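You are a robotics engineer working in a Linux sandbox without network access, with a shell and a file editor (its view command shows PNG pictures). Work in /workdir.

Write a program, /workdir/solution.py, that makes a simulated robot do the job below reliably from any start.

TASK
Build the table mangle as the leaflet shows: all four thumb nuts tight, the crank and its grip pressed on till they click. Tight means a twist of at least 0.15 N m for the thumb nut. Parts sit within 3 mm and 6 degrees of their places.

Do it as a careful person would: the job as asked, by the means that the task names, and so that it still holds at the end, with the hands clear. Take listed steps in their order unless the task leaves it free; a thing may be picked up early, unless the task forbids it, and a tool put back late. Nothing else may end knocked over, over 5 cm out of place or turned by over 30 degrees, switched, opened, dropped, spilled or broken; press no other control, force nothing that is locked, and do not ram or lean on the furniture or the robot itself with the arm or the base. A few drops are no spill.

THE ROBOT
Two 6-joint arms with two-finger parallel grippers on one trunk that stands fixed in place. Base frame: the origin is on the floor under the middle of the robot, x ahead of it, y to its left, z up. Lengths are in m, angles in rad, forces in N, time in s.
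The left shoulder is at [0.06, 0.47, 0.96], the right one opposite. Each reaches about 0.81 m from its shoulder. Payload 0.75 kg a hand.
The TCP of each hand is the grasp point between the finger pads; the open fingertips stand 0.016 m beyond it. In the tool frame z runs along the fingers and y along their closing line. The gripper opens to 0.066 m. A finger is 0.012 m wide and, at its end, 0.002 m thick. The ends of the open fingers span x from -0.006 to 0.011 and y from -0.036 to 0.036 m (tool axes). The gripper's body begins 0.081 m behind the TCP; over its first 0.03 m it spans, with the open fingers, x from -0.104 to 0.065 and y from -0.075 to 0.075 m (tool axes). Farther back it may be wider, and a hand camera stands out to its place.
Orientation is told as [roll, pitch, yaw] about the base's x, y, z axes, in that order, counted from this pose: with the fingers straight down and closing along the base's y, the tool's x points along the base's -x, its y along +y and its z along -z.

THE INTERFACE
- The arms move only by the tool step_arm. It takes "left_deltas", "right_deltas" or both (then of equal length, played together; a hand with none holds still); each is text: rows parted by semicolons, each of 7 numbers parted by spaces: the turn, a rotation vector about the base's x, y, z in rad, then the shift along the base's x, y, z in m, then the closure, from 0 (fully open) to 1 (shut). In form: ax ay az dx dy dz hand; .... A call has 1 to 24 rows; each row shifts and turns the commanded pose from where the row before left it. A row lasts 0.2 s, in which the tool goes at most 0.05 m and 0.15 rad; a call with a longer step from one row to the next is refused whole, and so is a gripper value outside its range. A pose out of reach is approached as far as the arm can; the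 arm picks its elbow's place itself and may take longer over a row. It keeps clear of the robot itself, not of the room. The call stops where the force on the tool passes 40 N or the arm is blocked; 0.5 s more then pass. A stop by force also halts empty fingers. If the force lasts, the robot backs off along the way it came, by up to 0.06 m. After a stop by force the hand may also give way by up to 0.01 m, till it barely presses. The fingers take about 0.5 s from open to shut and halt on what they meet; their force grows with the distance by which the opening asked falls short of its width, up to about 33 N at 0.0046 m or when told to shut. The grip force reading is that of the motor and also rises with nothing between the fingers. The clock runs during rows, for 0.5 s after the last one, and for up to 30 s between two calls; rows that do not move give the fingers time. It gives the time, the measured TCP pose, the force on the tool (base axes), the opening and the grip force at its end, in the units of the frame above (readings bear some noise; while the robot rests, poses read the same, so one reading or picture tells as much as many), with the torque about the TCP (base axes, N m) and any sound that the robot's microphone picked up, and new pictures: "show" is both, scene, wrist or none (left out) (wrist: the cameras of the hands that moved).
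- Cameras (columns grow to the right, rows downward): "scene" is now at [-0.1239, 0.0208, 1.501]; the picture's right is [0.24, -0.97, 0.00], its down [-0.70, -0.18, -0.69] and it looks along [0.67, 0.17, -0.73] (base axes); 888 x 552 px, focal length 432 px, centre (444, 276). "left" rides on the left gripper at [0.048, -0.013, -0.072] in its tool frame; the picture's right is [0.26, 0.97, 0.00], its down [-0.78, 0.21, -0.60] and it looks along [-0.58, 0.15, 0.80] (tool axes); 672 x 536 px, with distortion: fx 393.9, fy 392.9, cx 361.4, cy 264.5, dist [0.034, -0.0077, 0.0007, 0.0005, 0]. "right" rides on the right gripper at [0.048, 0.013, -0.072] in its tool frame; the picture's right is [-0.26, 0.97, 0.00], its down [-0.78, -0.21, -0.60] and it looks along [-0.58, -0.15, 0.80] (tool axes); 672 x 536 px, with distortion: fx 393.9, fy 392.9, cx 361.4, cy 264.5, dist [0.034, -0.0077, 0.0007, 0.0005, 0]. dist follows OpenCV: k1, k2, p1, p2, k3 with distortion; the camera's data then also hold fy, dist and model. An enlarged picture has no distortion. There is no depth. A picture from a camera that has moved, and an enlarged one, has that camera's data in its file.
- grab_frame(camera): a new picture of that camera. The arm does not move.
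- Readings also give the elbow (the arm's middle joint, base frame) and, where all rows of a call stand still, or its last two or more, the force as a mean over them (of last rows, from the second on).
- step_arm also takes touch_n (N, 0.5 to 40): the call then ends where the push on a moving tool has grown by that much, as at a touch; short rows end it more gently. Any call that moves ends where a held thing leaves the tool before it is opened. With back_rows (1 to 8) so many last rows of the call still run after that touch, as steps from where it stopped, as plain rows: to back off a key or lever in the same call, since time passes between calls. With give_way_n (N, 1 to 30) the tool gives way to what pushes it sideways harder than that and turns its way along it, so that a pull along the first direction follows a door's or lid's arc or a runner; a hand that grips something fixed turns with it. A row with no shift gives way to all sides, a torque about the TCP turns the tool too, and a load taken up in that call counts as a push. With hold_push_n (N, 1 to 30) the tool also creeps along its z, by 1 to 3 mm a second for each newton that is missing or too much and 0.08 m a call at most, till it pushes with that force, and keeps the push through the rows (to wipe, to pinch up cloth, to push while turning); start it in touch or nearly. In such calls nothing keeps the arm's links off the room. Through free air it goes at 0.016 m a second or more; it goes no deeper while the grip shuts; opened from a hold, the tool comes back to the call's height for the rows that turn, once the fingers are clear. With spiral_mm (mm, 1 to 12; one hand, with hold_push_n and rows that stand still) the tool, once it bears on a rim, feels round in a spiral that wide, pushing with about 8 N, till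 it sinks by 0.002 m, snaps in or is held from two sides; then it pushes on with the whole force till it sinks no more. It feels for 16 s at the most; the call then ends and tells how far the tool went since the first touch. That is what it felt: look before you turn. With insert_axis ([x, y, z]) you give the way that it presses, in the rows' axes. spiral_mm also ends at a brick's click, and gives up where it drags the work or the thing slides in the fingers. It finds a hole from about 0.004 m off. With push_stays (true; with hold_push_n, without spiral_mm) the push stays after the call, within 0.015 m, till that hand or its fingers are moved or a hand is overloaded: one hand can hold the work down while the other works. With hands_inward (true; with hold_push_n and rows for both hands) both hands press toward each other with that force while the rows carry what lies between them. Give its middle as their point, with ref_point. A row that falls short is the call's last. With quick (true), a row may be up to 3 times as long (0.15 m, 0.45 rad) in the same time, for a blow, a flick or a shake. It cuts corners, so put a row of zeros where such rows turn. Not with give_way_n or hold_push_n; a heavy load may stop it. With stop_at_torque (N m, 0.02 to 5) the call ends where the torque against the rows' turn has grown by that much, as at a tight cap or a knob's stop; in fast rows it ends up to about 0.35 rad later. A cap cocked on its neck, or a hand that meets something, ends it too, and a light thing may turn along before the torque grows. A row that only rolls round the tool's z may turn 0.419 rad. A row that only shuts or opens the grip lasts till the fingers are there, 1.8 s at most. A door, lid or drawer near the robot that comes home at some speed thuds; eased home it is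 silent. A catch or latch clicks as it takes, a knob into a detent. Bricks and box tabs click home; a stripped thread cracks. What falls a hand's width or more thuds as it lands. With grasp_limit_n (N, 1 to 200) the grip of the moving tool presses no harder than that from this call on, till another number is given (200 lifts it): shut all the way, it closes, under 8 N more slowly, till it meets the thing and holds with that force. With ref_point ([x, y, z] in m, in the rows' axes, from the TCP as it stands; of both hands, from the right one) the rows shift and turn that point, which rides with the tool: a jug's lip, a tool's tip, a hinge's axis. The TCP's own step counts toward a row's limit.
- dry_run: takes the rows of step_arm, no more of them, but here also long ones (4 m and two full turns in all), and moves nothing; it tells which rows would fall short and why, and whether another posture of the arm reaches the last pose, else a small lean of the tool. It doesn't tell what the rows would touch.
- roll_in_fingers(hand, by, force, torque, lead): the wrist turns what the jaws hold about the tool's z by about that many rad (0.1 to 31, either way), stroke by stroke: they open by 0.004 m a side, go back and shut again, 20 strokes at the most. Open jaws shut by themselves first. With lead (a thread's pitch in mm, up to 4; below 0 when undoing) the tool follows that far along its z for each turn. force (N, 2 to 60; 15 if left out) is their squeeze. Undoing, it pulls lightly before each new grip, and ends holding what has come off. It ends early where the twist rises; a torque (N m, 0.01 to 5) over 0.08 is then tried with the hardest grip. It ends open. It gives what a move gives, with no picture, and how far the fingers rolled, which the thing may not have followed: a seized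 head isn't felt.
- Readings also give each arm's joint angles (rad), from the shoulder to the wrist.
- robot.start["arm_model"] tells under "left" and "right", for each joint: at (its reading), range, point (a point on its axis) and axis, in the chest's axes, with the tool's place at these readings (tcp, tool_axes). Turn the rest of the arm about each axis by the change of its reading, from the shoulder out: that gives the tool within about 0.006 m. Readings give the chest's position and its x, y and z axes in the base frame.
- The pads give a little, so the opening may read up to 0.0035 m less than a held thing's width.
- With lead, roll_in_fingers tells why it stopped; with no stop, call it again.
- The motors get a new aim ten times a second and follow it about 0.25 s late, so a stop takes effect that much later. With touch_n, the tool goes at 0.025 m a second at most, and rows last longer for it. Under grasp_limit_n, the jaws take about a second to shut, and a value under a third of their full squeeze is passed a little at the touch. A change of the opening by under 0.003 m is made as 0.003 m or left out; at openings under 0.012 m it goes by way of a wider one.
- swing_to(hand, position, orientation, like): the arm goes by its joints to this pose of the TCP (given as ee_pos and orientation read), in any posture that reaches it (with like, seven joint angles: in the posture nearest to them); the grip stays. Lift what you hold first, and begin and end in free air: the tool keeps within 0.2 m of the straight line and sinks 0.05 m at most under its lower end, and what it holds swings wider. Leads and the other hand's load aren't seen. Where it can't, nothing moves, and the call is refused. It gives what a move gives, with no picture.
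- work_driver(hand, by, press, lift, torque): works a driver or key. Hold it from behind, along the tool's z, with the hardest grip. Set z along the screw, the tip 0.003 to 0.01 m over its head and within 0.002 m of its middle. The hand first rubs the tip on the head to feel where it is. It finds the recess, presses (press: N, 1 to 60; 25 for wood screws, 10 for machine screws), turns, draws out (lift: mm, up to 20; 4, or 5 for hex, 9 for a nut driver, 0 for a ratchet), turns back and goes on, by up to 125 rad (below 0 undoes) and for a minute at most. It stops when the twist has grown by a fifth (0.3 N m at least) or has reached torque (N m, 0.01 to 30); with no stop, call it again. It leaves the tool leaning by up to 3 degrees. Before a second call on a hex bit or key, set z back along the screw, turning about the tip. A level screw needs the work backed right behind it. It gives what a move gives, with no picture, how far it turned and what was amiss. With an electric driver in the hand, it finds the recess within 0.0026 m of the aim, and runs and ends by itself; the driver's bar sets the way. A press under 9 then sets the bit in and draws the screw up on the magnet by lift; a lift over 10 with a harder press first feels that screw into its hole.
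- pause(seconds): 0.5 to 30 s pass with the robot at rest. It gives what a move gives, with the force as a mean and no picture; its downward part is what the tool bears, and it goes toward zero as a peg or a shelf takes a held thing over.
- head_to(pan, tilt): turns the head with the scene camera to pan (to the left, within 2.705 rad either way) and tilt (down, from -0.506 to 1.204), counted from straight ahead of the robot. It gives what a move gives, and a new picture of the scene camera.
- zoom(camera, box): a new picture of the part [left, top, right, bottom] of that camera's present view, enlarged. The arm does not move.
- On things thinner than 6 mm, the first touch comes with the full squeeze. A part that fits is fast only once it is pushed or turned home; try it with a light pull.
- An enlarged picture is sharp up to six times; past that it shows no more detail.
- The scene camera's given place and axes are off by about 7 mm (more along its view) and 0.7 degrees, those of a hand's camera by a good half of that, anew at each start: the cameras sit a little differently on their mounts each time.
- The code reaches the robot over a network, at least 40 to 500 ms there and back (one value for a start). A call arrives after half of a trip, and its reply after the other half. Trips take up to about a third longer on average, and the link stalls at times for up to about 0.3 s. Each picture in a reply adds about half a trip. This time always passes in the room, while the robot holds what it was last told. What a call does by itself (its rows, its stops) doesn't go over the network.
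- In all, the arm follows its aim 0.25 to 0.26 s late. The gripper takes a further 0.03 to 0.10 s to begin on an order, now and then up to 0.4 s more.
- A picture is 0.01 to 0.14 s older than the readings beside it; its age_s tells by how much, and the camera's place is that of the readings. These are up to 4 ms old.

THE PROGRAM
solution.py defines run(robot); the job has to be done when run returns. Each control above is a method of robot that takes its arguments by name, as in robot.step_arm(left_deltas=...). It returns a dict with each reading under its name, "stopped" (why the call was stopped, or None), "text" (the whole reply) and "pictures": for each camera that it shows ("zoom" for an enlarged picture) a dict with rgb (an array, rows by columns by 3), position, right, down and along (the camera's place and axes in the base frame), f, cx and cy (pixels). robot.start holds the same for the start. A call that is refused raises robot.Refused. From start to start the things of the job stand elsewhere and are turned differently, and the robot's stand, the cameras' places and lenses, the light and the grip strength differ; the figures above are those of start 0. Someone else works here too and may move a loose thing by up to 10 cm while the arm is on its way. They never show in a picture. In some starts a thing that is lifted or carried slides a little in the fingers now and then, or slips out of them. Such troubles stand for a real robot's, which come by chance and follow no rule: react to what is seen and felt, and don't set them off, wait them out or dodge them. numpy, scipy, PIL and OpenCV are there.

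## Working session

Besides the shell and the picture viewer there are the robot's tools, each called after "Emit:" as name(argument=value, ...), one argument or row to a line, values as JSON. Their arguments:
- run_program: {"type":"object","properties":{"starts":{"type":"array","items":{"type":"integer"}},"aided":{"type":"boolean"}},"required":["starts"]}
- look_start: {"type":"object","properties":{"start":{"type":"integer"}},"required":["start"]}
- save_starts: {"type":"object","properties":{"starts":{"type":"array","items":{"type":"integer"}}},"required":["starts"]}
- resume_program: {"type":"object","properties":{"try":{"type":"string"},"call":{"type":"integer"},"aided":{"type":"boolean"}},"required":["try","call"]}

Start 0 reads:
time: 0.0
left_ee_pos: [0.2748, 0.0918, 1.0732]
left_orientation: [0.01, 0.007, -0.002]
left_contact_force: [0.8, -0.3, -0.3]
left_wrist_torque: [-0.01, 0.02, 0.0]
left_grip_width: 0.0659
left_gripper_force: 0.0
left_joint angles: [1.054, 0.279, 0.0, 1.154, 0.002, 1.721, 1.051]
left_elbow: [0.129, 0.348, 1.2319]
right_ee_pos: [0.3624, -0.2089, 1.0285]
right_orientation: [-0.007, 0.007, 0.004]
right_contact_force: [0.4, 0.4, 0.3]
right_wrist_torque: [-0.01, 0.03, 0.0]
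right_grip_width: 0.0659
right_gripper_force: 0.0
right_joint angles: [0.712, 0.145, 0.0, 1.494, 0.0, 1.513, 0.709]
right_elbow: [0.137, -0.4031, 1.2479]
chest position: [-0.0001, 0.0, 0.9599]
chest axes: [[1.0, -0.0002, 0.0], [0.0002, 1.0, 0.0], [0.0, 0.0, 1.0]]
head pan, tilt: [0.244, 0.813]
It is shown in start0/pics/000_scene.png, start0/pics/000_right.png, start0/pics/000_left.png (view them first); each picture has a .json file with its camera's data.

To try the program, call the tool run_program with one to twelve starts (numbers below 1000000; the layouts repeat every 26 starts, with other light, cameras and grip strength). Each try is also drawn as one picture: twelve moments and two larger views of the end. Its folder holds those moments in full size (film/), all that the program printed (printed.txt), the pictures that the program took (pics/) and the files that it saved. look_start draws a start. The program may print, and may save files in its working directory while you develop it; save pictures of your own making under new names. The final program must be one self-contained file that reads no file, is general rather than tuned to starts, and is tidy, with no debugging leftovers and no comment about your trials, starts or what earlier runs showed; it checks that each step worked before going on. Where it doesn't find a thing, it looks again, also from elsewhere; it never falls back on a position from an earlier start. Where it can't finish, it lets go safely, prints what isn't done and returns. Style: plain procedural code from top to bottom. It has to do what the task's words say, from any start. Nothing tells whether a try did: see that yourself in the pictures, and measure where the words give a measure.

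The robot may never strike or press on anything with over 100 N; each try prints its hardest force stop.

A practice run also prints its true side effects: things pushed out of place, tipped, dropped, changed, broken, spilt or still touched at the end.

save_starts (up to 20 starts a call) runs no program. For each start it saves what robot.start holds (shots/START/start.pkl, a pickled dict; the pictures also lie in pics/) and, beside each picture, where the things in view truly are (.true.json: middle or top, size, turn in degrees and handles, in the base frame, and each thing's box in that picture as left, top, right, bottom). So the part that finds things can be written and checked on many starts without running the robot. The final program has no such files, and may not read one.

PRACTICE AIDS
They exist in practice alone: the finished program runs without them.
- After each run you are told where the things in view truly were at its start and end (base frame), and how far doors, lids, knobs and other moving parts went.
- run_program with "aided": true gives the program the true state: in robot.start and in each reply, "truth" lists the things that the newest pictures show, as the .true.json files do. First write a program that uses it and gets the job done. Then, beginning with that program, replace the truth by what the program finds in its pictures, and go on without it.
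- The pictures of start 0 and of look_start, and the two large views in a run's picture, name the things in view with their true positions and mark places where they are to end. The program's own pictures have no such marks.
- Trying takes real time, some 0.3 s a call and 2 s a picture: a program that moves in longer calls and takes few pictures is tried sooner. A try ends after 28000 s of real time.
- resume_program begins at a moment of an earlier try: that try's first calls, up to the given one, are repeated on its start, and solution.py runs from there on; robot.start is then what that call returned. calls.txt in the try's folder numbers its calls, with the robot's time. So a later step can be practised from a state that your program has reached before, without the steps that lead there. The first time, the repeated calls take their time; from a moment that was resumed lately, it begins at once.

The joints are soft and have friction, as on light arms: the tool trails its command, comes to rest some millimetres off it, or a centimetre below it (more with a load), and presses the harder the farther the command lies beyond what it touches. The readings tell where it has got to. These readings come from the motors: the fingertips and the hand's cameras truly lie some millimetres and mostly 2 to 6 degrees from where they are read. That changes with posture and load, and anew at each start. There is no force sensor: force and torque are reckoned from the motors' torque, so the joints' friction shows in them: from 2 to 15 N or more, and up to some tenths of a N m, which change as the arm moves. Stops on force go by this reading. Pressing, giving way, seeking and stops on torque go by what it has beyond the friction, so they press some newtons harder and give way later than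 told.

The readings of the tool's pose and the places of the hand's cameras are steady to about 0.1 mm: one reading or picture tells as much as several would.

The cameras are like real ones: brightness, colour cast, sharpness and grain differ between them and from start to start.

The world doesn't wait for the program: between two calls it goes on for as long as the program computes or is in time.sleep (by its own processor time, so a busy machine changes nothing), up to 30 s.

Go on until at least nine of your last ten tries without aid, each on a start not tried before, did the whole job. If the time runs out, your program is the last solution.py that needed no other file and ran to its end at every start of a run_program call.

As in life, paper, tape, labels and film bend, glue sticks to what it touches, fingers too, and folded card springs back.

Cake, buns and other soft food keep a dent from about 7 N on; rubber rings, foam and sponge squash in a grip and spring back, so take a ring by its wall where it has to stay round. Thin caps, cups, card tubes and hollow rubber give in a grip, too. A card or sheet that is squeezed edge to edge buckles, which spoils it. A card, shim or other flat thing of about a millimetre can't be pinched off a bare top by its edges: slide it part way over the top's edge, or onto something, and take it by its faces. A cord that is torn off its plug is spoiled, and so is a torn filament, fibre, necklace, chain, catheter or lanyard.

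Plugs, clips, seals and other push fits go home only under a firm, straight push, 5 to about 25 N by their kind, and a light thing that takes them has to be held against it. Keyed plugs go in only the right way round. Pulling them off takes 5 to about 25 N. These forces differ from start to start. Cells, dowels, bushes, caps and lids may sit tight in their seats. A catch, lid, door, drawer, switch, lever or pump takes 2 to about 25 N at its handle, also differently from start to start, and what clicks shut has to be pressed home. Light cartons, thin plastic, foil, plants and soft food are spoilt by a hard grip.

```bash
cd /workdir; ls -laR . | head -50; for f in start0/pics/*.json; do echo $f; cat $f; echo; done; nproc; free -g; python3 -V
```

```text
.:
total 16
drwxr-xr-x  4 agent agent 4096 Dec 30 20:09 .
drwxr-xr-x 22 root  root  4096 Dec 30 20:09 ..
drwxr-xr-x  2 agent agent 4096 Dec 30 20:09 pics
drwxr-xr-x  3 agent agent 4096 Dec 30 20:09 start0

./pics:
total 8
drwxr-xr-x 2 agent agent 4096 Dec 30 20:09 .
drwxr-xr-x 4 agent agent 4096 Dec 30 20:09 ..

./start0:
total 12
drwxr-xr-x 3 agent agent 4096 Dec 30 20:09 .
drwxr-xr-x 4 agent agent 4096 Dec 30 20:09 ..
drwxr-xr-x 2 agent agent 4096 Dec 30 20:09 pics

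./start0/pics:
total 1628
drwxr-xr-x 2 agent agent   4096 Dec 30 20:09 .
drwxr-xr-x 3 agent agent   4096 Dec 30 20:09 ..
-rw-r--r-- 1 agent agent    272 Jan  1  1970 000_left.json
-rw-r--r-- 1 agent agent 497031 Jan  1  1970 000_left.png
-rw-r--r-- 1 agent agent    278 Jan  1  1970 000_right.json
-rw-r--r-- 1 agent agent 424393 Jan  1  1970 000_right.png
-rw-r--r-- 1 agent agent    196 Jan  1  1970 000_scene.json
-rw-r--r-- 1 agent agent 719398 Jan  1  1970 000_scene.png
start0/pics/000_left.json
{"position": [0.2269, 0.078, 1.1465], "right": [-0.2545, 0.967, 0.0105], "down": [0.7795, 0.1987, 0.594], "along": [0.5724, 0.1594, -0.8044], "f": 393.9, "cx": 361.4, "cy": 264.5, "fy": 392.9, "dist": [0.034, -0.0077, 0.0007, 0.0005, 0], "model": "radial", "age_s": 0.051}
start0/pics/000_right.json
{"position": [0.3142, -0.1957, 1.1012], "right": [0.2522, 0.9677, -0.0087], "down": [0.7801, -0.1979, 0.5936], "along": [0.5727, -0.1565, -0.8048], "f": 393.9, "cx": 361.4, "cy": 264.5, "fy": 392.9, "dist": [0.034, -0.0077, 0.0007, 0.0005, 0], "model": "radial", "age_s": 0.028}
start0/pics/000_scene.json
{"position": [-0.1239, 0.0208, 1.501], "right": [0.2424, -0.9702, 0.0], "down": [-0.7044, -0.176, -0.6877], "along": [0.6672, 0.1667, -0.726], "f": 431.5, "cx": 444.0, "cy": 276.0, "age_s": 0.039}
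2
               total        used        free      shared  buff/cache   available
Mem:               3           0           3           0           0           3
Swap:              0           0           0
Python 3.13.15
```

View /workdir/start0/pics/000_scene.png

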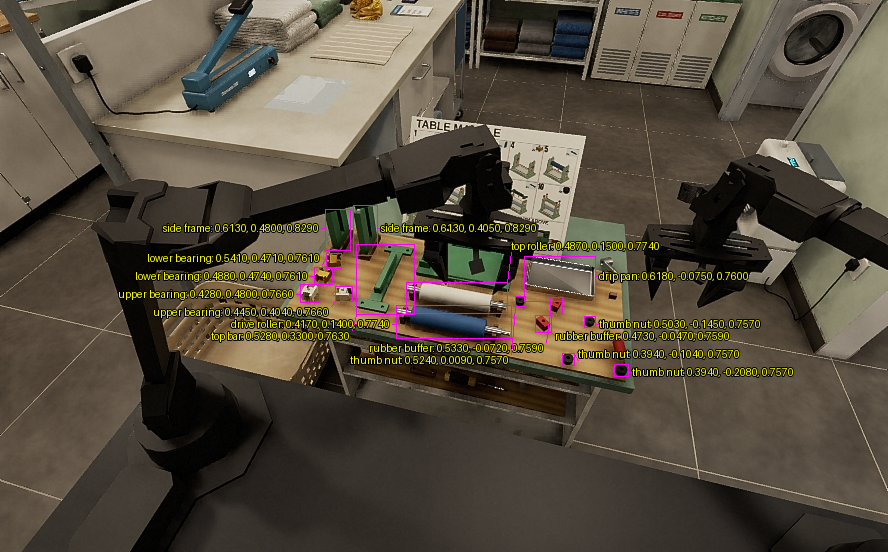

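View /workdir/start0/pics/000_right.png

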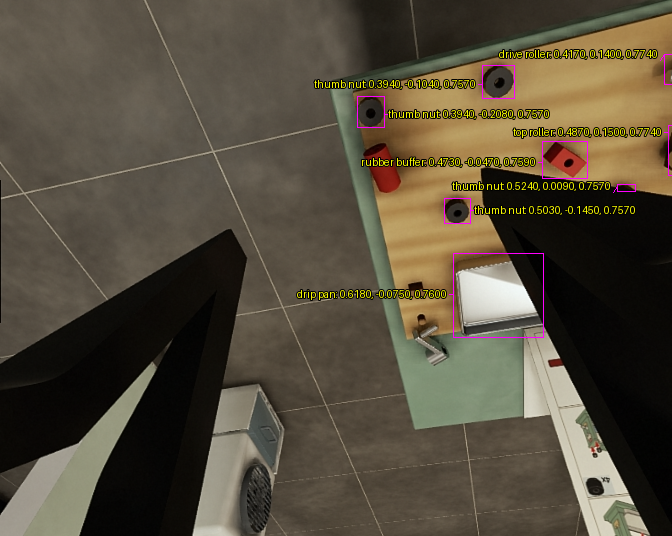

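View /workdir/start0/pics/000_left.png

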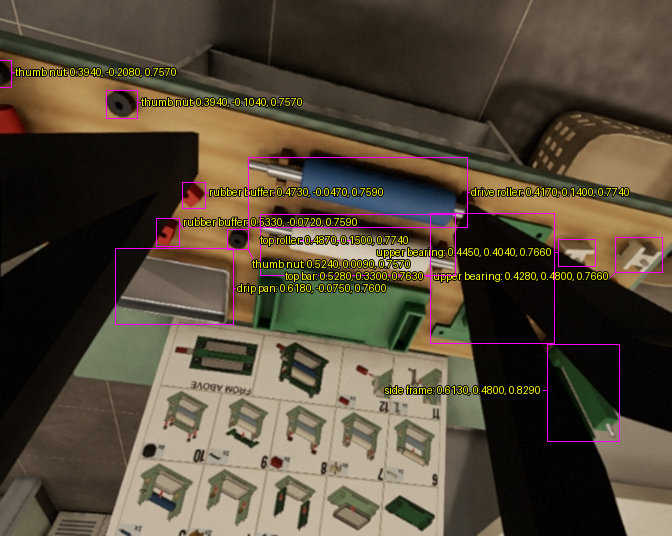

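Emit:
save_starts(
  starts=[0,1,2,3,4,5,6,7,8,9,10,11,12],
)

```text
shots/0: start.pkl, pics/000_scene.true.json, pics/000_right.true.json, pics/000_left.true.json
shots/1: start.pkl, pics/000_scene.true.json, pics/000_right.true.json, pics/000_left.true.json
shots/2: start.pkl, pics/000_scene.true.json, pics/000_right.true.json, pics/000_left.true.json
shots/3: start.pkl, pics/000_scene.true.json, pics/000_right.true.json, pics/000_left.true.json
shots/4: start.pkl, pics/000_scene.true.json, pics/000_right.true.json, pics/000_left.true.json
shots/5: start.pkl, pics/000_scene.true.json, pics/000_right.true.json, pics/000_left.true.json
shots/6: start.pkl, pics/000_scene.true.json, pics/000_right.true.json, pics/000_left.true.json
shots/7: start.pkl, pics/000_scene.true.json, pics/000_right.true.json, pics/000_left.true.json
shots/8: start.pkl, pics/000_scene.true.json, pics/000_right.true.json, pics/000_left.true.json
shots/9: start.pkl, pics/000_scene.true.json, pics/000_right.true.json, pics/000_left.true.json
shots/10: start.pkl, pics/000_scene.true.json, pics/000_right.true.json, pics/000_left.true.json
shots/11: start.pkl, pics/000_scene.true.json, pics/000_right.true.json, pics/000_left.true.json
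shots/12: start.pkl, pics/000_scene.true.json, pics/000_right.true.json, pics/000_left.true.json
```

Emit:
look_start(
  start=1,
)

```text
time: 0.0
left_ee_pos: [0.2801, 0.0744, 1.0622]
left_orientation: [0.01, 0.007, -0.002]
left_contact_force: [-0.1, 0.7, -0.2]
left_wrist_torque: [-0.03, -0.06, 0.0]
left_grip_width: 0.066
left_gripper_force: 0.0
left_joint angles: [1.063, 0.347, 0.0, 1.091, 0.002, 1.717, 1.061]
left_elbow: [0.137, 0.3321, 1.222]
right_ee_pos: [0.4308, -0.3399, 1.0166]
right_orientation: [-0.003, 0.007, 0.0]
right_contact_force: [1.3, 0.8, 0.7]
right_wrist_torque: [-0.03, 0.08, -0.02]
right_grip_width: 0.066
right_gripper_force: 0.0
right_joint angles: [0.339, 0.126, 0.0, 1.559, 0.0, 1.466, 0.337]
right_elbow: [0.151, -0.438, 1.2501]
chest position: [-0.0002, -0.0, 0.9604]
chest axes: [[1.0, -0.0002, 0.0], [0.0002, 1.0, 0.0], [0.0, 0.0, 1.0]]
head pan, tilt: [0.124, 0.908]
pictures: runs/002_start1/pics/000_scene.png, runs/002_start1/pics/000_right.png, runs/002_start1/pics/000_left.png
```

```bash
cd /workdir; ls -R shots/0 runs; for f in shots/0/pics/*.true.json; do echo $f; cat $f; echo; done; python3 -c "
import pickle
d=pickle.load(open('shots/0/start.pkl','rb'))
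for k,v in d.items():
    if k=='pictures':
        for c,p in v.items(): print(c,{a:(b if a!='rgb' else b.shape) for a,b in p.items()})
    else: print(k,repr(v))
"; pip list 2>/dev/null
```

```text
runs:
002_start1

runs/002_start1:
pics

runs/002_start1/pics:
000_left.json
000_left.png
000_right.json
000_right.png
000_scene.json
000_scene.png

shots/0:
pics
start.pkl

shots/0/pics:
000_left.json
000_left.png
000_left.true.json
000_right.json
000_right.png
000_right.true.json
000_scene.json
000_scene.png
000_scene.true.json
shots/0/pics/000_left.true.json
{"time_s": 0.0, "things": [{"name": "drip pan", "centre": [0.618, -0.075, 0.76], "size": [0.158, 0.1, 0.02], "yaw": -90.0, "tilt": 0, "foot_top_z": [0.75, 0.77], "box": [115, 248, 233, 324]}, {"name": "side frame", "centre": [0.613, 0.405, 0.829], "size": [0.016, 0.072, 0.158], "yaw": -90.0, "tilt": 0, "foot_top_z": [0.75, 0.908]}, {"name": "lower bearing", "centre": [0.541, 0.471, 0.761], "size": [0.027, 0.032, 0.023], "yaw": 23.0, "tilt": 0, "foot_top_z": [0.75, 0.773]}, {"name": "upper bearing", "centre": [0.445, 0.404, 0.766], "size": [0.027, 0.032, 0.032], "yaw": -168.0, "tilt": 0, "foot_top_z": [0.75, 0.782], "box": [558, 239, 595, 266]}, {"name": "rubber buffer", "centre": [0.473, -0.047, 0.759], "size": [0.028, 0.016, 0.018], "yaw": 48.0, "tilt": 0, "foot_top_z": [0.75, 0.768], "box": [182, 182, 205, 208]}, {"name": "side frame", "centre": [0.613, 0.48, 0.829], "size": [0.016, 0.072, 0.158], "yaw": -90.0, "tilt": 0, "foot_top_z": [0.75, 0.908], "box": [547, 344, 619, 441]}, {"name": "lower bearing", "centre": [0.488, 0.474, 0.761], "size": [0.027, 0.032, 0.023], "yaw": -94.0, "tilt": 0, "foot_top_z": [0.75, 0.773]}, {"name": "upper bearing", "centre": [0.428, 0.48, 0.766], "size": [0.027, 0.032, 0.032], "yaw":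 -90.0, "tilt": 0, "foot_top_z": [0.75, 0.782], "box": [615, 237, 662, 272]}, {"name": "rubber buffer", "centre": [0.533, -0.072, 0.759], "size": [0.028, 0.016, 0.018], "yaw": 163.0, "tilt": 0, "foot_top_z": [0.75, 0.768], "box": [156, 218, 179, 246]}, {"name": "drive roller", "centre": [0.417, 0.14, 0.774], "size": [0.04, 0.04, 0.247], "yaw": 0.0, "tilt": 90, "foot_top_z": [0.75, 0.797], "box": [248, 157, 467, 227]}, {"name": "top roller", "centre": [0.487, 0.15, 0.774], "size": [0.04, 0.04, 0.228], "yaw": 0.0, "tilt": 90, "foot_top_z": [0.75, 0.797], "box": [260, 214, 455, 275]}, {"name": "top bar", "centre": [0.528, 0.33, 0.763], "size": [0.214, 0.072, 0.026], "yaw": 0.0, "tilt": 0, "foot_top_z": [0.75, 0.776], "box": [430, 213, 554, 343]}, {"name": "thumb nut", "centre": [0.394, -0.208, 0.757], "size": [0.022, 0.021, 0.015], "yaw": 5.0, "tilt": 0, "foot_top_z": [0.75, 0.765], "box": [-1, 60, 11, 87]}, {"name": "thumb nut", "centre": [0.524, 0.009, 0.757], "size": [0.022, 0.021, 0.015], "yaw": 42.0, "tilt": 0, "foot_top_z": [0.75, 0.765], "box": [227, 229, 248, 249]}, {"name": "thumb nut", "centre": [0.503, -0.145, 0.757], "size": [0.022, 0.021, 0.015], "yaw": 124.0, "tilt": 0, "foot_top_z": [0.75, 0.765]}, {"name": "thumb nut", "centre": [0.394, -0.104, 0.757], "size": [0.022, 0.021, 0.015], "yaw": 98.0, "tilt": 0, "foot_top_z": [0.75, 0.765], "box": [106, 90, 137, 118]}]}
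shots/0/pics/000_right.true.json
{"time_s": 0.0, "things": [{"name": "drip pan", "centre": [0.618, -0.075, 0.76], "size": [0.158, 0.1, 0.02], "yaw": -90.0, "tilt": 0, "foot_top_z": [0.75, 0.77], "box": [453, 253, 543, 337]}, {"name": "side frame", "centre": [0.613, 0.405, 0.829], "size": [0.016, 0.072, 0.158], "yaw": -90.0, "tilt": 0, "foot_top_z": [0.75, 0.908]}, {"name": "lower bearing", "centre": [0.541, 0.471, 0.761], "size": [0.027, 0.032, 0.023], "yaw": 23.0, "tilt": 0, "foot_top_z": [0.75, 0.773]}, {"name": "upper bearing", "centre": [0.445, 0.404, 0.766], "size": [0.027, 0.032, 0.032], "yaw": -168.0, "tilt": 0, "foot_top_z": [0.75, 0.782]}, {"name": "rubber buffer", "centre": [0.473, -0.047, 0.759], "size": [0.028, 0.016, 0.018], "yaw": 48.0, "tilt": 0, "foot_top_z": [0.75, 0.768], "box": [542, 141, 587, 178]}, {"name": "side frame", "centre": [0.613, 0.48, 0.829], "size": [0.016, 0.072, 0.158], "yaw": -90.0, "tilt": 0, "foot_top_z": [0.75, 0.908]}, {"name": "lower bearing", "centre": [0.488, 0.474, 0.761], "size": [0.027, 0.032, 0.023], "yaw": -94.0, "tilt": 0, "foot_top_z": [0.75, 0.773]}, {"name": "upper bearing", "centre": [0.428, 0.48, 0.766], "size": [0.027, 0.032, 0.032], "yaw": -90.0, "tilt": 0, "foot_top_z": [0.75, 0.782]}, {"name": "rubber buffer", "centre": [0.533, -0.072, 0.759], "size": [0.028, 0.016, 0.018], "yaw": 163.0, "tilt": 0, "foot_top_z": [0.75, 0.768]}, {"name": "drive roller", "centre": [0.417, 0.14, 0.774], "size": [0.04, 0.04, 0.247], "yaw": 0.0, "tilt": 90, "foot_top_z": [0.75, 0.797], "box": [664, 54, 725, 84]}, {"name": "top roller", "centre": [0.487, 0.15, 0.774], "size": [0.04, 0.04, 0.228], "yaw": 0.0, "tilt": 90, "foot_top_z": [0.75, 0.797], "box": [668, 125, 724, 175]}, {"name": "top bar", "centre": [0.528, 0.33, 0.763], "size":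 [0.214, 0.072, 0.026], "yaw": 0.0, "tilt": 0, "foot_top_z": [0.75, 0.776]}, {"name": "thumb nut", "centre": [0.394, -0.208, 0.757], "size": [0.022, 0.021, 0.015], "yaw": 5.0, "tilt": 0, "foot_top_z": [0.75, 0.765], "box": [357, 96, 384, 127]}, {"name": "thumb nut", "centre": [0.524, 0.009, 0.757], "size": [0.022, 0.021, 0.015], "yaw": 42.0, "tilt": 0, "foot_top_z": [0.75, 0.765], "box": [617, 184, 635, 191]}, {"name": "thumb nut", "centre": [0.503, -0.145, 0.757], "size": [0.022, 0.021, 0.015], "yaw": 124.0, "tilt": 0, "foot_top_z": [0.75, 0.765], "box": [444, 198, 470, 223]}, {"name": "thumb nut", "centre": [0.394, -0.104, 0.757], "size": [0.022, 0.021, 0.015], "yaw": 98.0, "tilt": 0, "foot_top_z": [0.75, 0.765], "box": [482, 65, 514, 98]}]}
shots/0/pics/000_scene.true.json
{"time_s": 0.0, "things": [{"name": "drip pan", "centre": [0.618, -0.075, 0.76], "size": [0.158, 0.1, 0.02], "yaw": -90.0, "tilt": 0, "foot_top_z": [0.75, 0.77], "box": [524, 256, 595, 301]}, {"name": "side frame", "centre": [0.613, 0.405, 0.829], "size": [0.016, 0.072, 0.158], "yaw": -90.0, "tilt": 0, "foot_top_z": [0.75, 0.908], "box": [353, 205, 377, 255]}, {"name": "lower bearing", "centre": [0.541, 0.471, 0.761], "size": [0.027, 0.032, 0.023], "yaw": 23.0, "tilt": 0, "foot_top_z": [0.75, 0.773], "box": [326, 253, 341, 268]}, {"name": "upper bearing", "centre": [0.445, 0.404, 0.766], "size": [0.027, 0.032, 0.032], "yaw": -168.0, "tilt": 0, "foot_top_z": [0.75, 0.782], "box": [335, 286, 352, 301]}, {"name": "rubber buffer", "centre": [0.473, -0.047, 0.759], "size": [0.028, 0.016, 0.018], "yaw": 48.0, "tilt": 0, "foot_top_z": [0.75, 0.768], "box": [535, 315, 551, 332]}, {"name": "side frame", "centre": [0.613, 0.48, 0.829], "size": [0.016, 0.072, 0.158], "yaw": -90.0, "tilt": 0, "foot_top_z": [0.75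, 0.908], "box": [325, 209, 350, 250]}, {"name": "lower bearing", "centre": [0.488, 0.474, 0.761], "size": [0.027, 0.032, 0.023], "yaw": -94.0, "tilt": 0, "foot_top_z": [0.75, 0.773], "box": [314, 267, 332, 284]}, {"name": "upper bearing", "centre": [0.428, 0.48, 0.766], "size": [0.027, 0.032, 0.032], "yaw": -90.0, "tilt": 0, "foot_top_z": [0.75, 0.782], "box": [300, 284, 319, 302]}, {"name": "rubber buffer", "centre": [0.533, -0.072, 0.759], "size": [0.028, 0.016, 0.018], "yaw": 163.0, "tilt": 0, "foot_top_z": [0.75, 0.768], "box": [550, 297, 562, 313]}, {"name": "drive roller", "centre": [0.417, 0.14, 0.774], "size": [0.04, 0.04, 0.247], "yaw": 0.0, "tilt": 90, "foot_top_z": [0.75, 0.797], "box": [396, 305, 511, 338]}, {"name": "top roller", "centre": [0.487, 0.15, 0.774], "size": [0.04, 0.04, 0.228], "yaw": 0.0, "tilt": 90, "foot_top_z": [0.75, 0.797], "box": [406, 282, 507, 313]}, {"name": "top bar", "centre": [0.528, 0.33, 0.763], "size": [0.214, 0.072, 0.026], "yaw": 0.0, "tilt": 0, "foot_top_z": [0.75, 0.776], "box": [356, 244, 414, 314]}, {"name": "thumb nut", "centre": [0.394, -0.208, 0.757], "size": [0.022, 0.021, 0.015], "yaw": 5.0, "tilt": 0, "foot_top_z": [0.75, 0.765], "box": [614, 364, 628, 376]}, {"name": "thumb nut", "centre": [0.524, 0.009, 0.757], "size": [0.022, 0.021, 0.015], "yaw": 42.0, "tilt": 0, "foot_top_z": [0.75, 0.765], "box": [515, 296, 525, 306]}, {"name": "thumb nut", "centre": [0.503, -0.145, 0.757], "size": [0.022, 0.021, 0.015], "yaw": 124.0, "tilt": 0, "foot_top_z": [0.75, 0.765], "box": [584, 316, 595, 327]}, {"name": "thumb nut", "centre": [0.394, -0.104, 0.757], "size": [0.022, 0.021, 0.015], "yaw": 98.0, "tilt": 0, "foot_top_z": [0.75, 0.765], "box": [562, 353, 574, 365]}]}
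stopped None
text 'time: 0.0\nleft_ee_pos: [0.2748, 0.0918, 1.0732]\nleft_orientation: [0.01, 0.007, -0.002]\nleft_contact_force: [0.8, -0.3, -0.3]\nleft_wrist_torque: [-0.01, 0.02, 0.0]\nleft_grip_width: 0.0659\nleft_gripper_force: 0.0\nleft_joint angles: [1.054, 0.279, 0.0, 1.154, 0.002, 1.721, 1.051]\nleft_elbow: [0.129, 0.348, 1.2319]\nright_ee_pos: [0.3624, -0.2089, 1.0285]\nright_orientation: [-0.007, 0.007, 0.004]\nright_contact_force: [0.4, 0.4, 0.3]\nright_wrist_torque: [-0.01, 0.03, 0.0]\nright_grip_width: 0.0659\nright_gripper_force: 0.0\nright_joint angles: [0.712, 0.145, 0.0, 1.494, 0.0, 1.513, 0.709]\nright_elbow: [0.137, -0.4031, 1.2479]\nchest position: [-0.0001, 0.0, 0.9599]\nchest axes: [[1.0, -0.0002, 0.0], [0.0002, 1.0, 0.0], [0.0, 0.0, 1.0]]\nhead pan, tilt: [0.244, 0.813]'
time 0.0
left_ee_pos [0.2748, 0.0918, 1.0732]
left_orientation [0.01, 0.007, -0.002]
left_contact_force [0.8, -0.3, -0.3]
left_wrist_torque [-0.01, 0.02, 0.0]
left_grip_width 0.0659
left_gripper_force 0.0
left_joint angles [1.054, 0.279, 0.0, 1.154, 0.002, 1.721, 1.051]
left_elbow [0.129, 0.348, 1.2319]
right_ee_pos [0.3624, -0.2089, 1.0285]
right_orientation [-0.007, 0.007, 0.004]
right_contact_force [0.4, 0.4, 0.3]
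right_wrist_torque [-0.01, 0.03, 0.0]
right_grip_width 0.0659
right_gripper_force 0.0
right_joint angles [0.712, 0.145, 0.0, 1.494, 0.0, 1.513, 0.709]
right_elbow [0.137, -0.4031, 1.2479]
chest position [-0.0001, 0.0, 0.9599]
chest axes [[1.0, -0.0002, 0.0], [0.0002, 1.0, 0.0], [0.0, 0.0, 1.0]]
head pan, tilt [0.244, 0.813]
scene {'position': array([-0.1239,  0.0208,  1.501 ]), 'right': array([ 0.2424, -0.9702,  0.    ]), 'down': array([-0.7044, -0.176 , -0.6877]), 'along': array([ 0.6672,  0.1667, -0.726 ]), 'f': 431.5, 'cx': 444.0, 'cy': 276.0, 'age_s': 0.039, 'rgb': (552, 888, 3)}
right {'position': array([ 0.3142, -0.1957,  1.1012]), 'right': array([ 0.2522,  0.9677, -0.0087]), 'down': array([ 0.7801, -0.1979,  0.5936]), 'along': array([ 0.5727, -0.1565, -0.8048]), 'f': 393.9, 'cx': 361.4, 'cy': 264.5, 'fy': 392.9, 'dist': array([ 0.034 , -0.0077,  0.0007,  0.0005,  0.    ]), 'model': 'radial', 'age_s': 0.028, 'rgb': (536, 672, 3)}
left {'position': array([0.2269, 0.078 , 1.1465]), 'right': array([-0.2545,  0.967 ,  0.0105]), 'down': array([0.7795, 0.1987, 0.594 ]), 'along': array([ 0.5724,  0.1594, -0.8044]), 'f': 393.9, 'cx': 361.4, 'cy': 264.5, 'fy': 392.9, 'dist': array([ 0.034 , -0.0077,  0.0007,  0.0005,  0.    ]), 'model': 'radial', 'age_s': 0.051, 'rgb': (536, 672, 3)}
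arm_model {'left': {'at': [1.05331, 0.27995, 0.00017, 1.15349, 0.00105, 1.72055, 1.05069], 'range': [[-3.05433, 3.05433], [-1.81514, 1.22173], [0.0, 0.0], [0.03491, 3.10669], [-3.05433, 3.05433], [-1.8326, 2.19911], [-3.05433, 3.05433]], 'point': [[0.06, 0.47, -0.048], [0.06, 0.47, 0.0], [0.06, 0.47, 0.0], [0.1293, 0.3482, 0.2719], [0.2273, 0.1761, 0.2993], [0.2763, 0.09, 0.313], [0.2756, 0.091, 0.2082]], 'axis': [[0.0, 0.0, -1.0], [0.8691, 0.4946, 0.0], [0.0, 0.0, 0.0], [0.8691, 0.4946, 0.0], [-0.49, 0.8609, -0.137], [0.8692, 0.4945, -0.0011], [0.007, -0.0102, 0.9999]], 'slides': [False, False, False, False, False, False, False], 'tcp': [0.275, 0.092, 0.1132], 'tool_axes': [[-1.0, 0.0021, 0.0063], [0.0021, 0.9999, 0.0102], [-0.0062, 0.0102, -0.9999]]}, 'right': {'at': [0.71227, 0.14416, 0.0, 1.49453, -0.00052, 1.51268, 0.7086], 'range': [[-3.05433, 3.05433], [-1.81514, 1.22173], [0.0, 0.0], [0.03491, 3.10669], [-3.05433, 3.05433], [-1.8326, 2.19911], [-3.05433, 3.05433]], 'point': [[0.06, -0.47, -0.0481], [0.06, -0.47, 0.0], [0.06, -0.47, 0.0], [0.1372, -0.4033, 0.2883], [0.2883, -0.2729, 0.2748], [0.3638, -0.2077, 0.268], [0.363, -0.2084, 0.1633]], 'axis': [[0.0, 0.0, 1.0], [-0.6536, 0.7569, 0.0], [0.0, 0.0, 0.0], [-0.6536, 0.7569, 0.0], [0.7551, 0.6521, -0.0678], [-0.6536, 0.7569, -0.0006], [-0.007, -0.0068, -1.0]], 'slides': [False, False, False, False, False, False, False], 'tcp': [0.3625, -0.209, 0.0683], 'tool_axes': [[-1.0, -0.003, 0.0062], [-0.003, 1.0, -0.0067], [-0.0062, -0.0068, -1.0]]}}
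```

View /workdir/runs/002_start1/pics/000_scene.png

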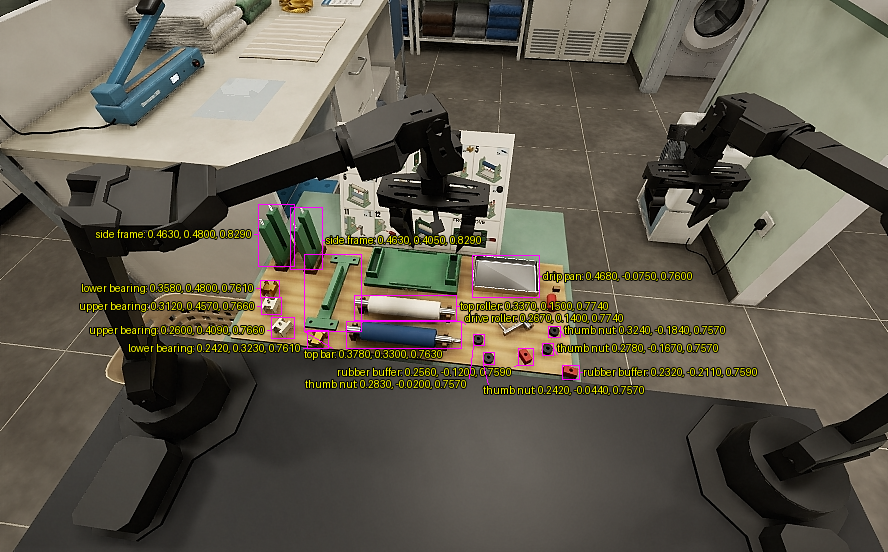

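Emit:
save_starts(
  starts=[13,14,15,16,17,18,19,20,21,22,23,24,25],
)

```text
shots/13: start.pkl, pics/000_scene.true.json, pics/000_right.true.json, pics/000_left.true.json
shots/14: start.pkl, pics/000_scene.true.json, pics/000_right.true.json, pics/000_left.true.json
shots/15: start.pkl, pics/000_scene.true.json, pics/000_right.true.json, pics/000_left.true.json
shots/16: start.pkl, pics/000_scene.true.json, pics/000_right.true.json, pics/000_left.true.json
shots/17: start.pkl, pics/000_scene.true.json, pics/000_right.true.json, pics/000_left.true.json
shots/18: start.pkl, pics/000_scene.true.json, pics/000_right.true.json, pics/000_left.true.json
shots/19: start.pkl, pics/000_scene.true.json, pics/000_right.true.json, pics/000_left.true.json
shots/20: start.pkl, pics/000_scene.true.json, pics/000_right.true.json, pics/000_left.true.json
shots/21: start.pkl, pics/000_scene.true.json, pics/000_right.true.json, pics/000_left.true.json
shots/22: start.pkl, pics/000_scene.true.json, pics/000_right.true.json, pics/000_left.true.json
shots/23: start.pkl, pics/000_scene.true.json, pics/000_right.true.json, pics/000_left.true.json
shots/24: start.pkl, pics/000_scene.true.json, pics/000_right.true.json, pics/000_left.true.json
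shots/25: start.pkl, pics/000_scene.true.json, pics/000_right.true.json, pics/000_left.true.json
```

```bash
cd /workdir; cat > solution.py <<'EOF'
import numpy as np
from PIL import Image
def rows(d, n, g=0):
    return ";".join("0 0 0 %.5f %.5f %.5f %.3f" % (*(np.array(d)/n), g) for _ in range(n))
def run(robot):
    s = robot.start
    print(s.keys())
    print([ (t['name'], t.keys()) for t in s.get('truth', [])] if not isinstance(s.get('truth'), dict) else s['truth'])
    dl = np.array([0.2, 0.62, 1.1]) - s['left_ee_pos']
    dr = np.array([0.3, -0.5, 1.1]) - s['right_ee_pos']
    r = robot.step_arm(left_deltas=rows(dl, 16), right_deltas=rows(dr, 16), show='scene')
    print(r['text'])
    print(r.get('truth'))
    for box in ([400,105,600,245],[405,115,500,180],[495,125,590,190],[405,165,500,235],[490,175,590,245],
                [290,195,440,310],[400,220,540,310],[510,240,650,330],[510,300,650,390],[380,270,520,350]):
        r = robot.zoom(camera='scene', box=box)
        p = r['pictures']['zoom']
        print({a:(b if a!='rgb' else b.shape) for a,b in p.items()})
        print(r['text'])
EOF
python3 -c "import numpy, scipy, cv2, PIL; print(numpy.__version__, scipy.__version__, cv2.__version__, PIL.__version__)"; python3 -c "import matplotlib" ; python3 -c "import torch"; python3 -c "import sklearn"; python3 -c "import mujoco"; which gcc g++ cc
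```

```text
2.3.5 1.16.1 4.12.0 12.3.0Traceback (most recent call last):
  File "<string>", line 1, in <module>
    import matplotlib
ModuleNotFoundError: No module named 'matplotlib'
Traceback (most recent call last):
  File "<string>", line 1, in <module>
    import torch
ModuleNotFoundError: No module named 'torch'
Traceback (most recent call last):
  File "<string>", line 1, in <module>
    import sklearn
ModuleNotFoundError: No module named 'sklearn'
which: no gcc in (/usr/local/sbin:/usr/local/bin:/usr/sbin:/usr/bin:/sbin:/bin)
which: no g++ in (/usr/local/sbin:/usr/local/bin:/usr/sbin:/usr/bin:/sbin:/bin)
which: no cc in (/usr/local/sbin:/usr/local/bin:/usr/sbin:/usr/bin:/sbin:/bin)
```

Emit:
run_program(
  starts=[0],
  aided=true,
)

```text
start 0: the program ran to its end; ended at 6 s after 11 calls; force stops 0; side effects: none; picture: runs/004_start0/film.png
truly, at the start (base frame, m): drip pan middle [0.618, -0.075, 0.76], turned -90.0 degrees; side frame middle [0.613, 0.405, 0.829], turned -90.0 degrees; lower bearing middle [0.541, 0.471, 0.761], turned 23.0 degrees; upper bearing middle [0.445, 0.404, 0.766], turned -168.0 degrees; rubber buffer middle [0.473, -0.047, 0.759], turned 48.0 degrees; side frame middle [0.613, 0.48, 0.829], turned -90.0 degrees; lower bearing middle [0.488, 0.474, 0.761], turned -94.0 degrees; upper bearing middle [0.428, 0.48, 0.766], turned -90.0 degrees; rubber buffer middle [0.533, -0.072, 0.759], turned 163.0 degrees; drive roller middle [0.417, 0.14, 0.774], turned 0.0 degrees; top roller middle [0.487, 0.15, 0.774], turned 0.0 degrees; top bar middle [0.528, 0.33, 0.763], turned 0.0 degrees; thumb nut middle [0.394, -0.208, 0.757], turned 5.0 degrees; thumb nut middle [0.524, 0.009, 0.757], turned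 42.0 degrees; thumb nut middle [0.503, -0.145, 0.757], turned 124.0 degrees; thumb nut middle [0.394, -0.104, 0.757], turned 98.0 degrees
truly, at the end (base frame, m): drip pan middle [0.618, -0.075, 0.76], turned -90.0 degrees; side frame middle [0.613, 0.405, 0.829], turned -90.0 degrees; lower bearing middle [0.541, 0.471, 0.761], turned 23.0 degrees; upper bearing middle [0.445, 0.404, 0.766], turned -168.0 degrees; rubber buffer middle [0.473, -0.047, 0.759], turned 48.0 degrees; side frame middle [0.613, 0.48, 0.829], turned -90.0 degrees; lower bearing middle [0.488, 0.474, 0.761], turned -94.0 degrees; upper bearing middle [0.428, 0.48, 0.766], turned -90.0 degrees; rubber buffer middle [0.533, -0.072, 0.759], turned 163.0 degrees; drive roller middle [0.417, 0.14, 0.774], turned 0.0 degrees; top roller middle [0.487, 0.15, 0.774], turned 0.0 degrees; top bar middle [0.528, 0.33, 0.763], turned 0.0 degrees; thumb nut middle [0.394, -0.208, 0.757], turned 5.0 degrees; thumb nut middle [0.524, 0.009, 0.757], turned 42.0 degrees; thumb nut middle [0.503, -0.145, 0.757], turned 124.0 degrees; thumb nut middle [0.394, -0.104, 0.757], turned 98.0 degrees
)}
8.49 times; it has an f, cx and cy of its own
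{'position': array([-0.1239,  0.0207,  1.501 ]), 'right': array([ 0.2426, -0.9701,  0.    ]), 'down': array([-0.7043, -0.1761, -0.6877]), 'along': array([ 0.6671,  0.1668, -0.726 ]), 'f': 3664.5, 'cx': -392.5, 'cy': 1282.3, 'age_s': 0.027, 'rgb': (552, 888, 3)}
8.49 times; it has an f, cx and cy of its own
{'position': array([-0.1239,  0.0207,  1.501 ]), 'right': array([ 0.2426, -0.9701,  0.    ]), 'down': array([-0.7043, -0.1761, -0.6877]), 'along': array([ 0.6671,  0.1668, -0.726 ]), 'f': 3402.8, 'cx': 377.0, 'cy': 875.3, 'age_s': 0.04, 'rgb': (552, 888, 3)}
7.89 times; it has an f, cx and cy of its own
{'position': array([-0.1239,  0.0207,  1.501 ]), 'right': array([ 0.2426, -0.9701,  0.    ]), 'down': array([-0.7043, -0.1761, -0.6877]), 'along': array([ 0.6671,  0.1668, -0.726 ]), 'f': 3402.8, 'cx': -313.0, 'cy': 796.5, 'age_s': 0.05, 'rgb': (552, 888, 3)}
7.89 times; it has an f, cx and cy of its own
{'position': array([-0.1239,  0.0207,  1.501 ]), 'right': array([ 0.2426, -0.9701,  0.    ]), 'down': array([-0.7043, -0.1761, -0.6877]), 'along': array([ 0.6671,  0.1668, -0.726 ]), 'f': 2071.3, 'cx': 823.2, 'cy': 388.8, 'age_s': 0.031, 'rgb': (552, 888, 3)}
4.80 times; it has an f, cx and cy of its own
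{'position': array([-0.1239,  0.0207,  1.501 ]), 'right': array([ 0.2426, -0.9701,  0.    ]), 'down': array([-0.7043, -0.1761, -0.6877]), 'along': array([ 0.6671,  0.1668, -0.726 ]), 'f': 2646.6, 'cx': 284.5, 'cy': 343.5, 'age_s': 0.054, 'rgb': (552, 888, 3)}
6.13 times; it has an f, cx and cy of its own
{'position': array([-0.1239,  0.0207,  1.501 ]), 'right': array([ 0.2426, -0.9701,  0.    ]), 'down': array([-0.7043, -0.1761, -0.6877]), 'along': array([ 0.6671,  0.1668, -0.726 ]), 'f': 2646.6, 'cx': -390.1, 'cy': 220.8, 'age_s': 0.035, 'rgb': (552, 888, 3)}
6.13 times; it has an f, cx and cy of its own
{'position': array([-0.1239,  0.0207,  1.501 ]), 'right': array([ 0.2426, -0.9701,  0.    ]), 'down': array([-0.7043, -0.1761, -0.6877]), 'along': array([ 0.6671,  0.1668, -0.726 ]), 'f': 2646.6, 'cx': -390.1, 'cy': -147.2, 'age_s': 0.025, 'rgb': (552, 888, 3)}
6.13 times; it has an f, cx and cy of its own
{'position': array([-0.1239,  0.0207,  1.501 ]), 'right': array([ 0.2426, -0.9701,  0.    ]), 'down': array([-0.7043, -0.1761, -0.6877]), 'along': array([ 0.6671,  0.1668, -0.726 ]), 'f': 2737.0, 'cx': 405.9, 'cy': 60.3, 'age_s': 0.049, 'rgb': (552, 888, 3)}
6.34 times; it has an f, cx and cy of its own
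```

```bash
cd /workdir; ls -R runs/004_start0; head -c 6000 runs/004_start0/printed.txt; cat runs/004_start0/calls.txt
```

```text
runs/004_start0:
calls.txt
film
film.png
pics
printed.txt
solution.py

runs/004_start0/film:
00_0s.png
01_0s.png
02_0s.png
03_4s.png
04_4s.png
05_4s.png
06_4s.png
07_4s.png
08_4s.png
09_6s.png
10_6s.png
11_6s.png

runs/004_start0/pics:
000_left.json
000_left.png
000_right.json
000_right.png
000_scene.json
000_scene.png
001_scene.json
001_scene.png
002_zoom.json
002_zoom.png
003_zoom.json
003_zoom.png
004_zoom.json
004_zoom.png
005_zoom.json
005_zoom.png
006_zoom.json
006_zoom.png
007_zoom.json
007_zoom.png
008_zoom.json
008_zoom.png
009_zoom.json
009_zoom.png
010_zoom.json
010_zoom.png
011_zoom.json
011_zoom.png
dict_keys(['stopped', 'text', 'time', 'left_ee_pos', 'left_orientation', 'left_contact_force', 'left_wrist_torque', 'left_grip_width', 'left_gripper_force', 'left_joint angles', 'left_elbow', 'right_ee_pos', 'right_orientation', 'right_contact_force', 'right_wrist_torque', 'right_grip_width', 'right_gripper_force', 'right_joint angles', 'right_elbow', 'chest position', 'chest axes', 'head pan, tilt', 'truth', 'pictures', 'arm_model'])
[('drip pan', dict_keys(['name', 'centre', 'size', 'yaw', 'tilt', 'foot_top_z'])), ('side frame', dict_keys(['name', 'centre', 'size', 'yaw', 'tilt', 'foot_top_z'])), ('lower bearing', dict_keys(['name', 'centre', 'size', 'yaw', 'tilt', 'foot_top_z'])), ('upper bearing', dict_keys(['name', 'centre', 'size', 'yaw', 'tilt', 'foot_top_z'])), ('rubber buffer', dict_keys(['name', 'centre', 'size', 'yaw', 'tilt', 'foot_top_z'])), ('side frame', dict_keys(['name', 'centre', 'size', 'yaw', 'tilt', 'foot_top_z'])), ('lower bearing', dict_keys(['name', 'centre', 'size', 'yaw', 'tilt', 'foot_top_z'])), ('upper bearing',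 dict_keys(['name', 'centre', 'size', 'yaw', 'tilt', 'foot_top_z'])), ('rubber buffer', dict_keys(['name', 'centre', 'size', 'yaw', 'tilt', 'foot_top_z'])), ('drive roller', dict_keys(['name', 'centre', 'size', 'yaw', 'tilt', 'foot_top_z'])), ('top roller', dict_keys(['name', 'centre', 'size', 'yaw', 'tilt', 'foot_top_z'])), ('top bar', dict_keys(['name', 'centre', 'size', 'yaw', 'tilt', 'foot_top_z'])), ('thumb nut', dict_keys(['name', 'centre', 'size', 'yaw', 'tilt', 'foot_top_z'])), ('thumb nut', dict_keys(['name', 'centre', 'size', 'yaw', 'tilt', 'foot_top_z'])), ('thumb nut', dict_keys(['name', 'centre', 'size', 'yaw', 'tilt', 'foot_top_z'])), ('thumb nut', dict_keys(['name', 'centre', 'size', 'yaw', 'tilt', 'foot_top_z']))]
time: 3.8
left_ee_pos: [0.1971, 0.6156, 1.1058]
left_orientation: [-0.019, 0.005, -0.004]
left_contact_force: [-6.1, -6.0, -6.4]
left_wrist_torque: [-0.38, 0.28, 0.02]
left_grip_width: 0.0659
left_gripper_force: 0.1
left_joint angles: [-0.824, -0.499, 0.0, 1.89, 0.009, 1.77, -0.826]
left_elbow: [-0.0019, 0.4031, 1.252]
right_ee_pos: [0.3016, -0.4988, 1.0994]
right_orientation: [0.007, 0.024, 0.002]
right_contact_force: [1.2, 0.4, -7.0]
right_wrist_torque: [-0.18, -0.26, -0.05]
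right_grip_width: 0.0659
right_gripper_force: 0.1
right_joint angles: [-0.122, -0.358, 0.0, 1.805, 0.003, 1.719, -0.124]
right_elbow: [0.0111, -0.4642, 1.2621]
left joints allow a turn about the tool's z of: [2.094, -3.84]
right joints allow a turn about the tool's z of: [3.142, -2.793]
chest position: [-0.0001, 0.0, 0.9599]
chest axes: [[1.0, 0.0, 0.0], [0.0, 1.0, 0.0], [0.0, 0.0, 1.0]]
head pan, tilt: [0.244, 0.813]
[{'name': 'drip pan', 'centre': [0.618, -0.075, 0.76], 'size': [0.158, 0.1, 0.02], 'yaw': -90.0, 'tilt': 0, 'foot_top_z': [0.75, 0.77]}, {'name': 'side frame', 'centre': [0.613, 0.405, 0.829], 'size': [0.016, 0.072, 0.158], 'yaw': -90.0, 'tilt': 0, 'foot_top_z': [0.75, 0.908]}, {'name': 'lower bearing', 'centre': [0.541, 0.471, 0.761], 'size': [0.027, 0.032, 0.023], 'yaw': 23.0, 'tilt': 0, 'foot_top_z': [0.75, 0.773]}, {'name': 'upper bearing', 'centre': [0.445, 0.404, 0.766], 'size': [0.027, 0.032, 0.032], 'yaw': -168.0, 'tilt': 0, 'foot_top_z': [0.75, 0.782]}, {'name': 'rubber buffer', 'centre': [0.473, -0.047, 0.759], 'size': [0.028, 0.016, 0.018], 'yaw': 48.0, 'tilt': 0, 'foot_top_z': [0.75, 0.768]}, {'name': 'side frame', 'centre': [0.613, 0.48, 0.829], 'size': [0.016, 0.072, 0.158], 'yaw': -90.0, 'tilt': 0, 'foot_top_z': [0.75, 0.908]}, {'name': 'lower bearing', 'centre': [0.488, 0.474, 0.761], 'size': [0.027, 0.032, 0.023], 'yaw': -94.0, 'tilt': 0, 'foot_top_z': [0.75, 0.773]}, {'name': 'upper bearing', 'centre': [0.428, 0.48, 0.766], 'size': [0.027, 0.032, 0.032], 'yaw': -90.0, 'tilt': 0, 'foot_top_z': [0.75, 0.782]}, {'name': 'rubber buffer', 'centre': [0.533, -0.072, 0.759], 'size': [0.028, 0.016, 0.018], 'yaw': 163.0, 'tilt': 0, 'foot_top_z': [0.75, 0.768]}, {'name': 'drive roller', 'centre': [0.417, 0.14, 0.774], 'size': [0.04, 0.04, 0.247], 'yaw':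 0.0, 'tilt': 90, 'foot_top_z': [0.75, 0.797]}, {'name': 'top roller', 'centre': [0.487, 0.15, 0.774], 'size': [0.04, 0.04, 0.228], 'yaw': 0.0, 'tilt': 90, 'foot_top_z': [0.75, 0.797]}, {'name': 'top bar', 'centre': [0.528, 0.33, 0.763], 'size': [0.214, 0.072, 0.026], 'yaw': 0.0, 'tilt': 0, 'foot_top_z': [0.75, 0.776]}, {'name': 'thumb nut', 'centre': [0.394, -0.208, 0.757], 'size': [0.022, 0.021, 0.015], 'yaw': 5.0, 'tilt': 0, 'foot_top_z': [0.75, 0.765]}, {'name': 'thumb nut', 'centre': [0.524, 0.009, 0.757], 'size': [0.022, 0.021, 0.015], 'yaw': 42.0, 'tilt': 0, 'foot_top_z': [0.75, 0.765]}, {'name': 'thumb nut', 'centre': [0.503, -0.145, 0.757], 'size': [0.022, 0.021, 0.015], 'yaw': 124.0, 'tilt': 0, 'foot_top_z': [0.75, 0.765]}, {'name': 'thumb nut', 'centre': [0.394, -0.104, 0.757], 'size': [0.022, 0.021, 0.015], 'yaw': 98.0, 'tilt': 0, 'foot_top_z': [0.75, 0.765]}]
{'position': array([-0.1239,  0.0207,  1.501 ]), 'right': array([ 0.2426, -0.9701,  0.    ]), 'down': array([-0.7043, -0.1761, -0.6877]), 'along': array([ 0.6671,  0.1668, -0.726 ]), 'f': 1701.4, 'cx': 223.2, 'cy': 674.2, 'age_s': 0.036, 'rgb': (552, 888, 3)}
3.94 times; it has an f, cx and cy of its own
{'position': array([-0.1239,  0.0207,  1.501 ]), 'right': array([ 0.2426, -0.9701,  0.    ]), 'down': array([-0.7043, -0.1761, -0.6877]), 'along': array([ 0.6671,  0.1668, -0.726 ]), 'f': 3664.5, 'cx': 371.8, 'cy': 1367.3, 'age_s': 0.026, 'rgb': (552, 888, 3)}
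8.49 times; it has an f, cx and cy of its own
{'position': array([-0.1239,  0.0207,  1.501 ]), 'right': array([ 0.2426, -0.9701,  0.    ]), 'down': array([-0.7043, -0.1761, -0.6877]), 'along': array([ 0.6671,  0.1668, -0.726 ]), 'f': 3664.5, 'cx': -392.5, 'cy': 1282.3, 'age_s': 0.027, 'rgb': (552, 888, 3)}
8.49 times; it has an f, cx and cy of its own
{'position': array([-0.1239,  0.0207,  1.501 ]), 'right': array([ 0.2426, -0.9701,  0.    ]), 'down': array([-0.71 3.8 s step_arm
2 4.0 s zoom
3 4.2 s zoom
4 4.4 s zoom
5 4.6 s zoom
6 4.8 s zoom
7 5.0 s zoom
8 5.1 s zoom
9 5.3 s zoom
10 5.5 s zoom
11 5.7 s zoom
```

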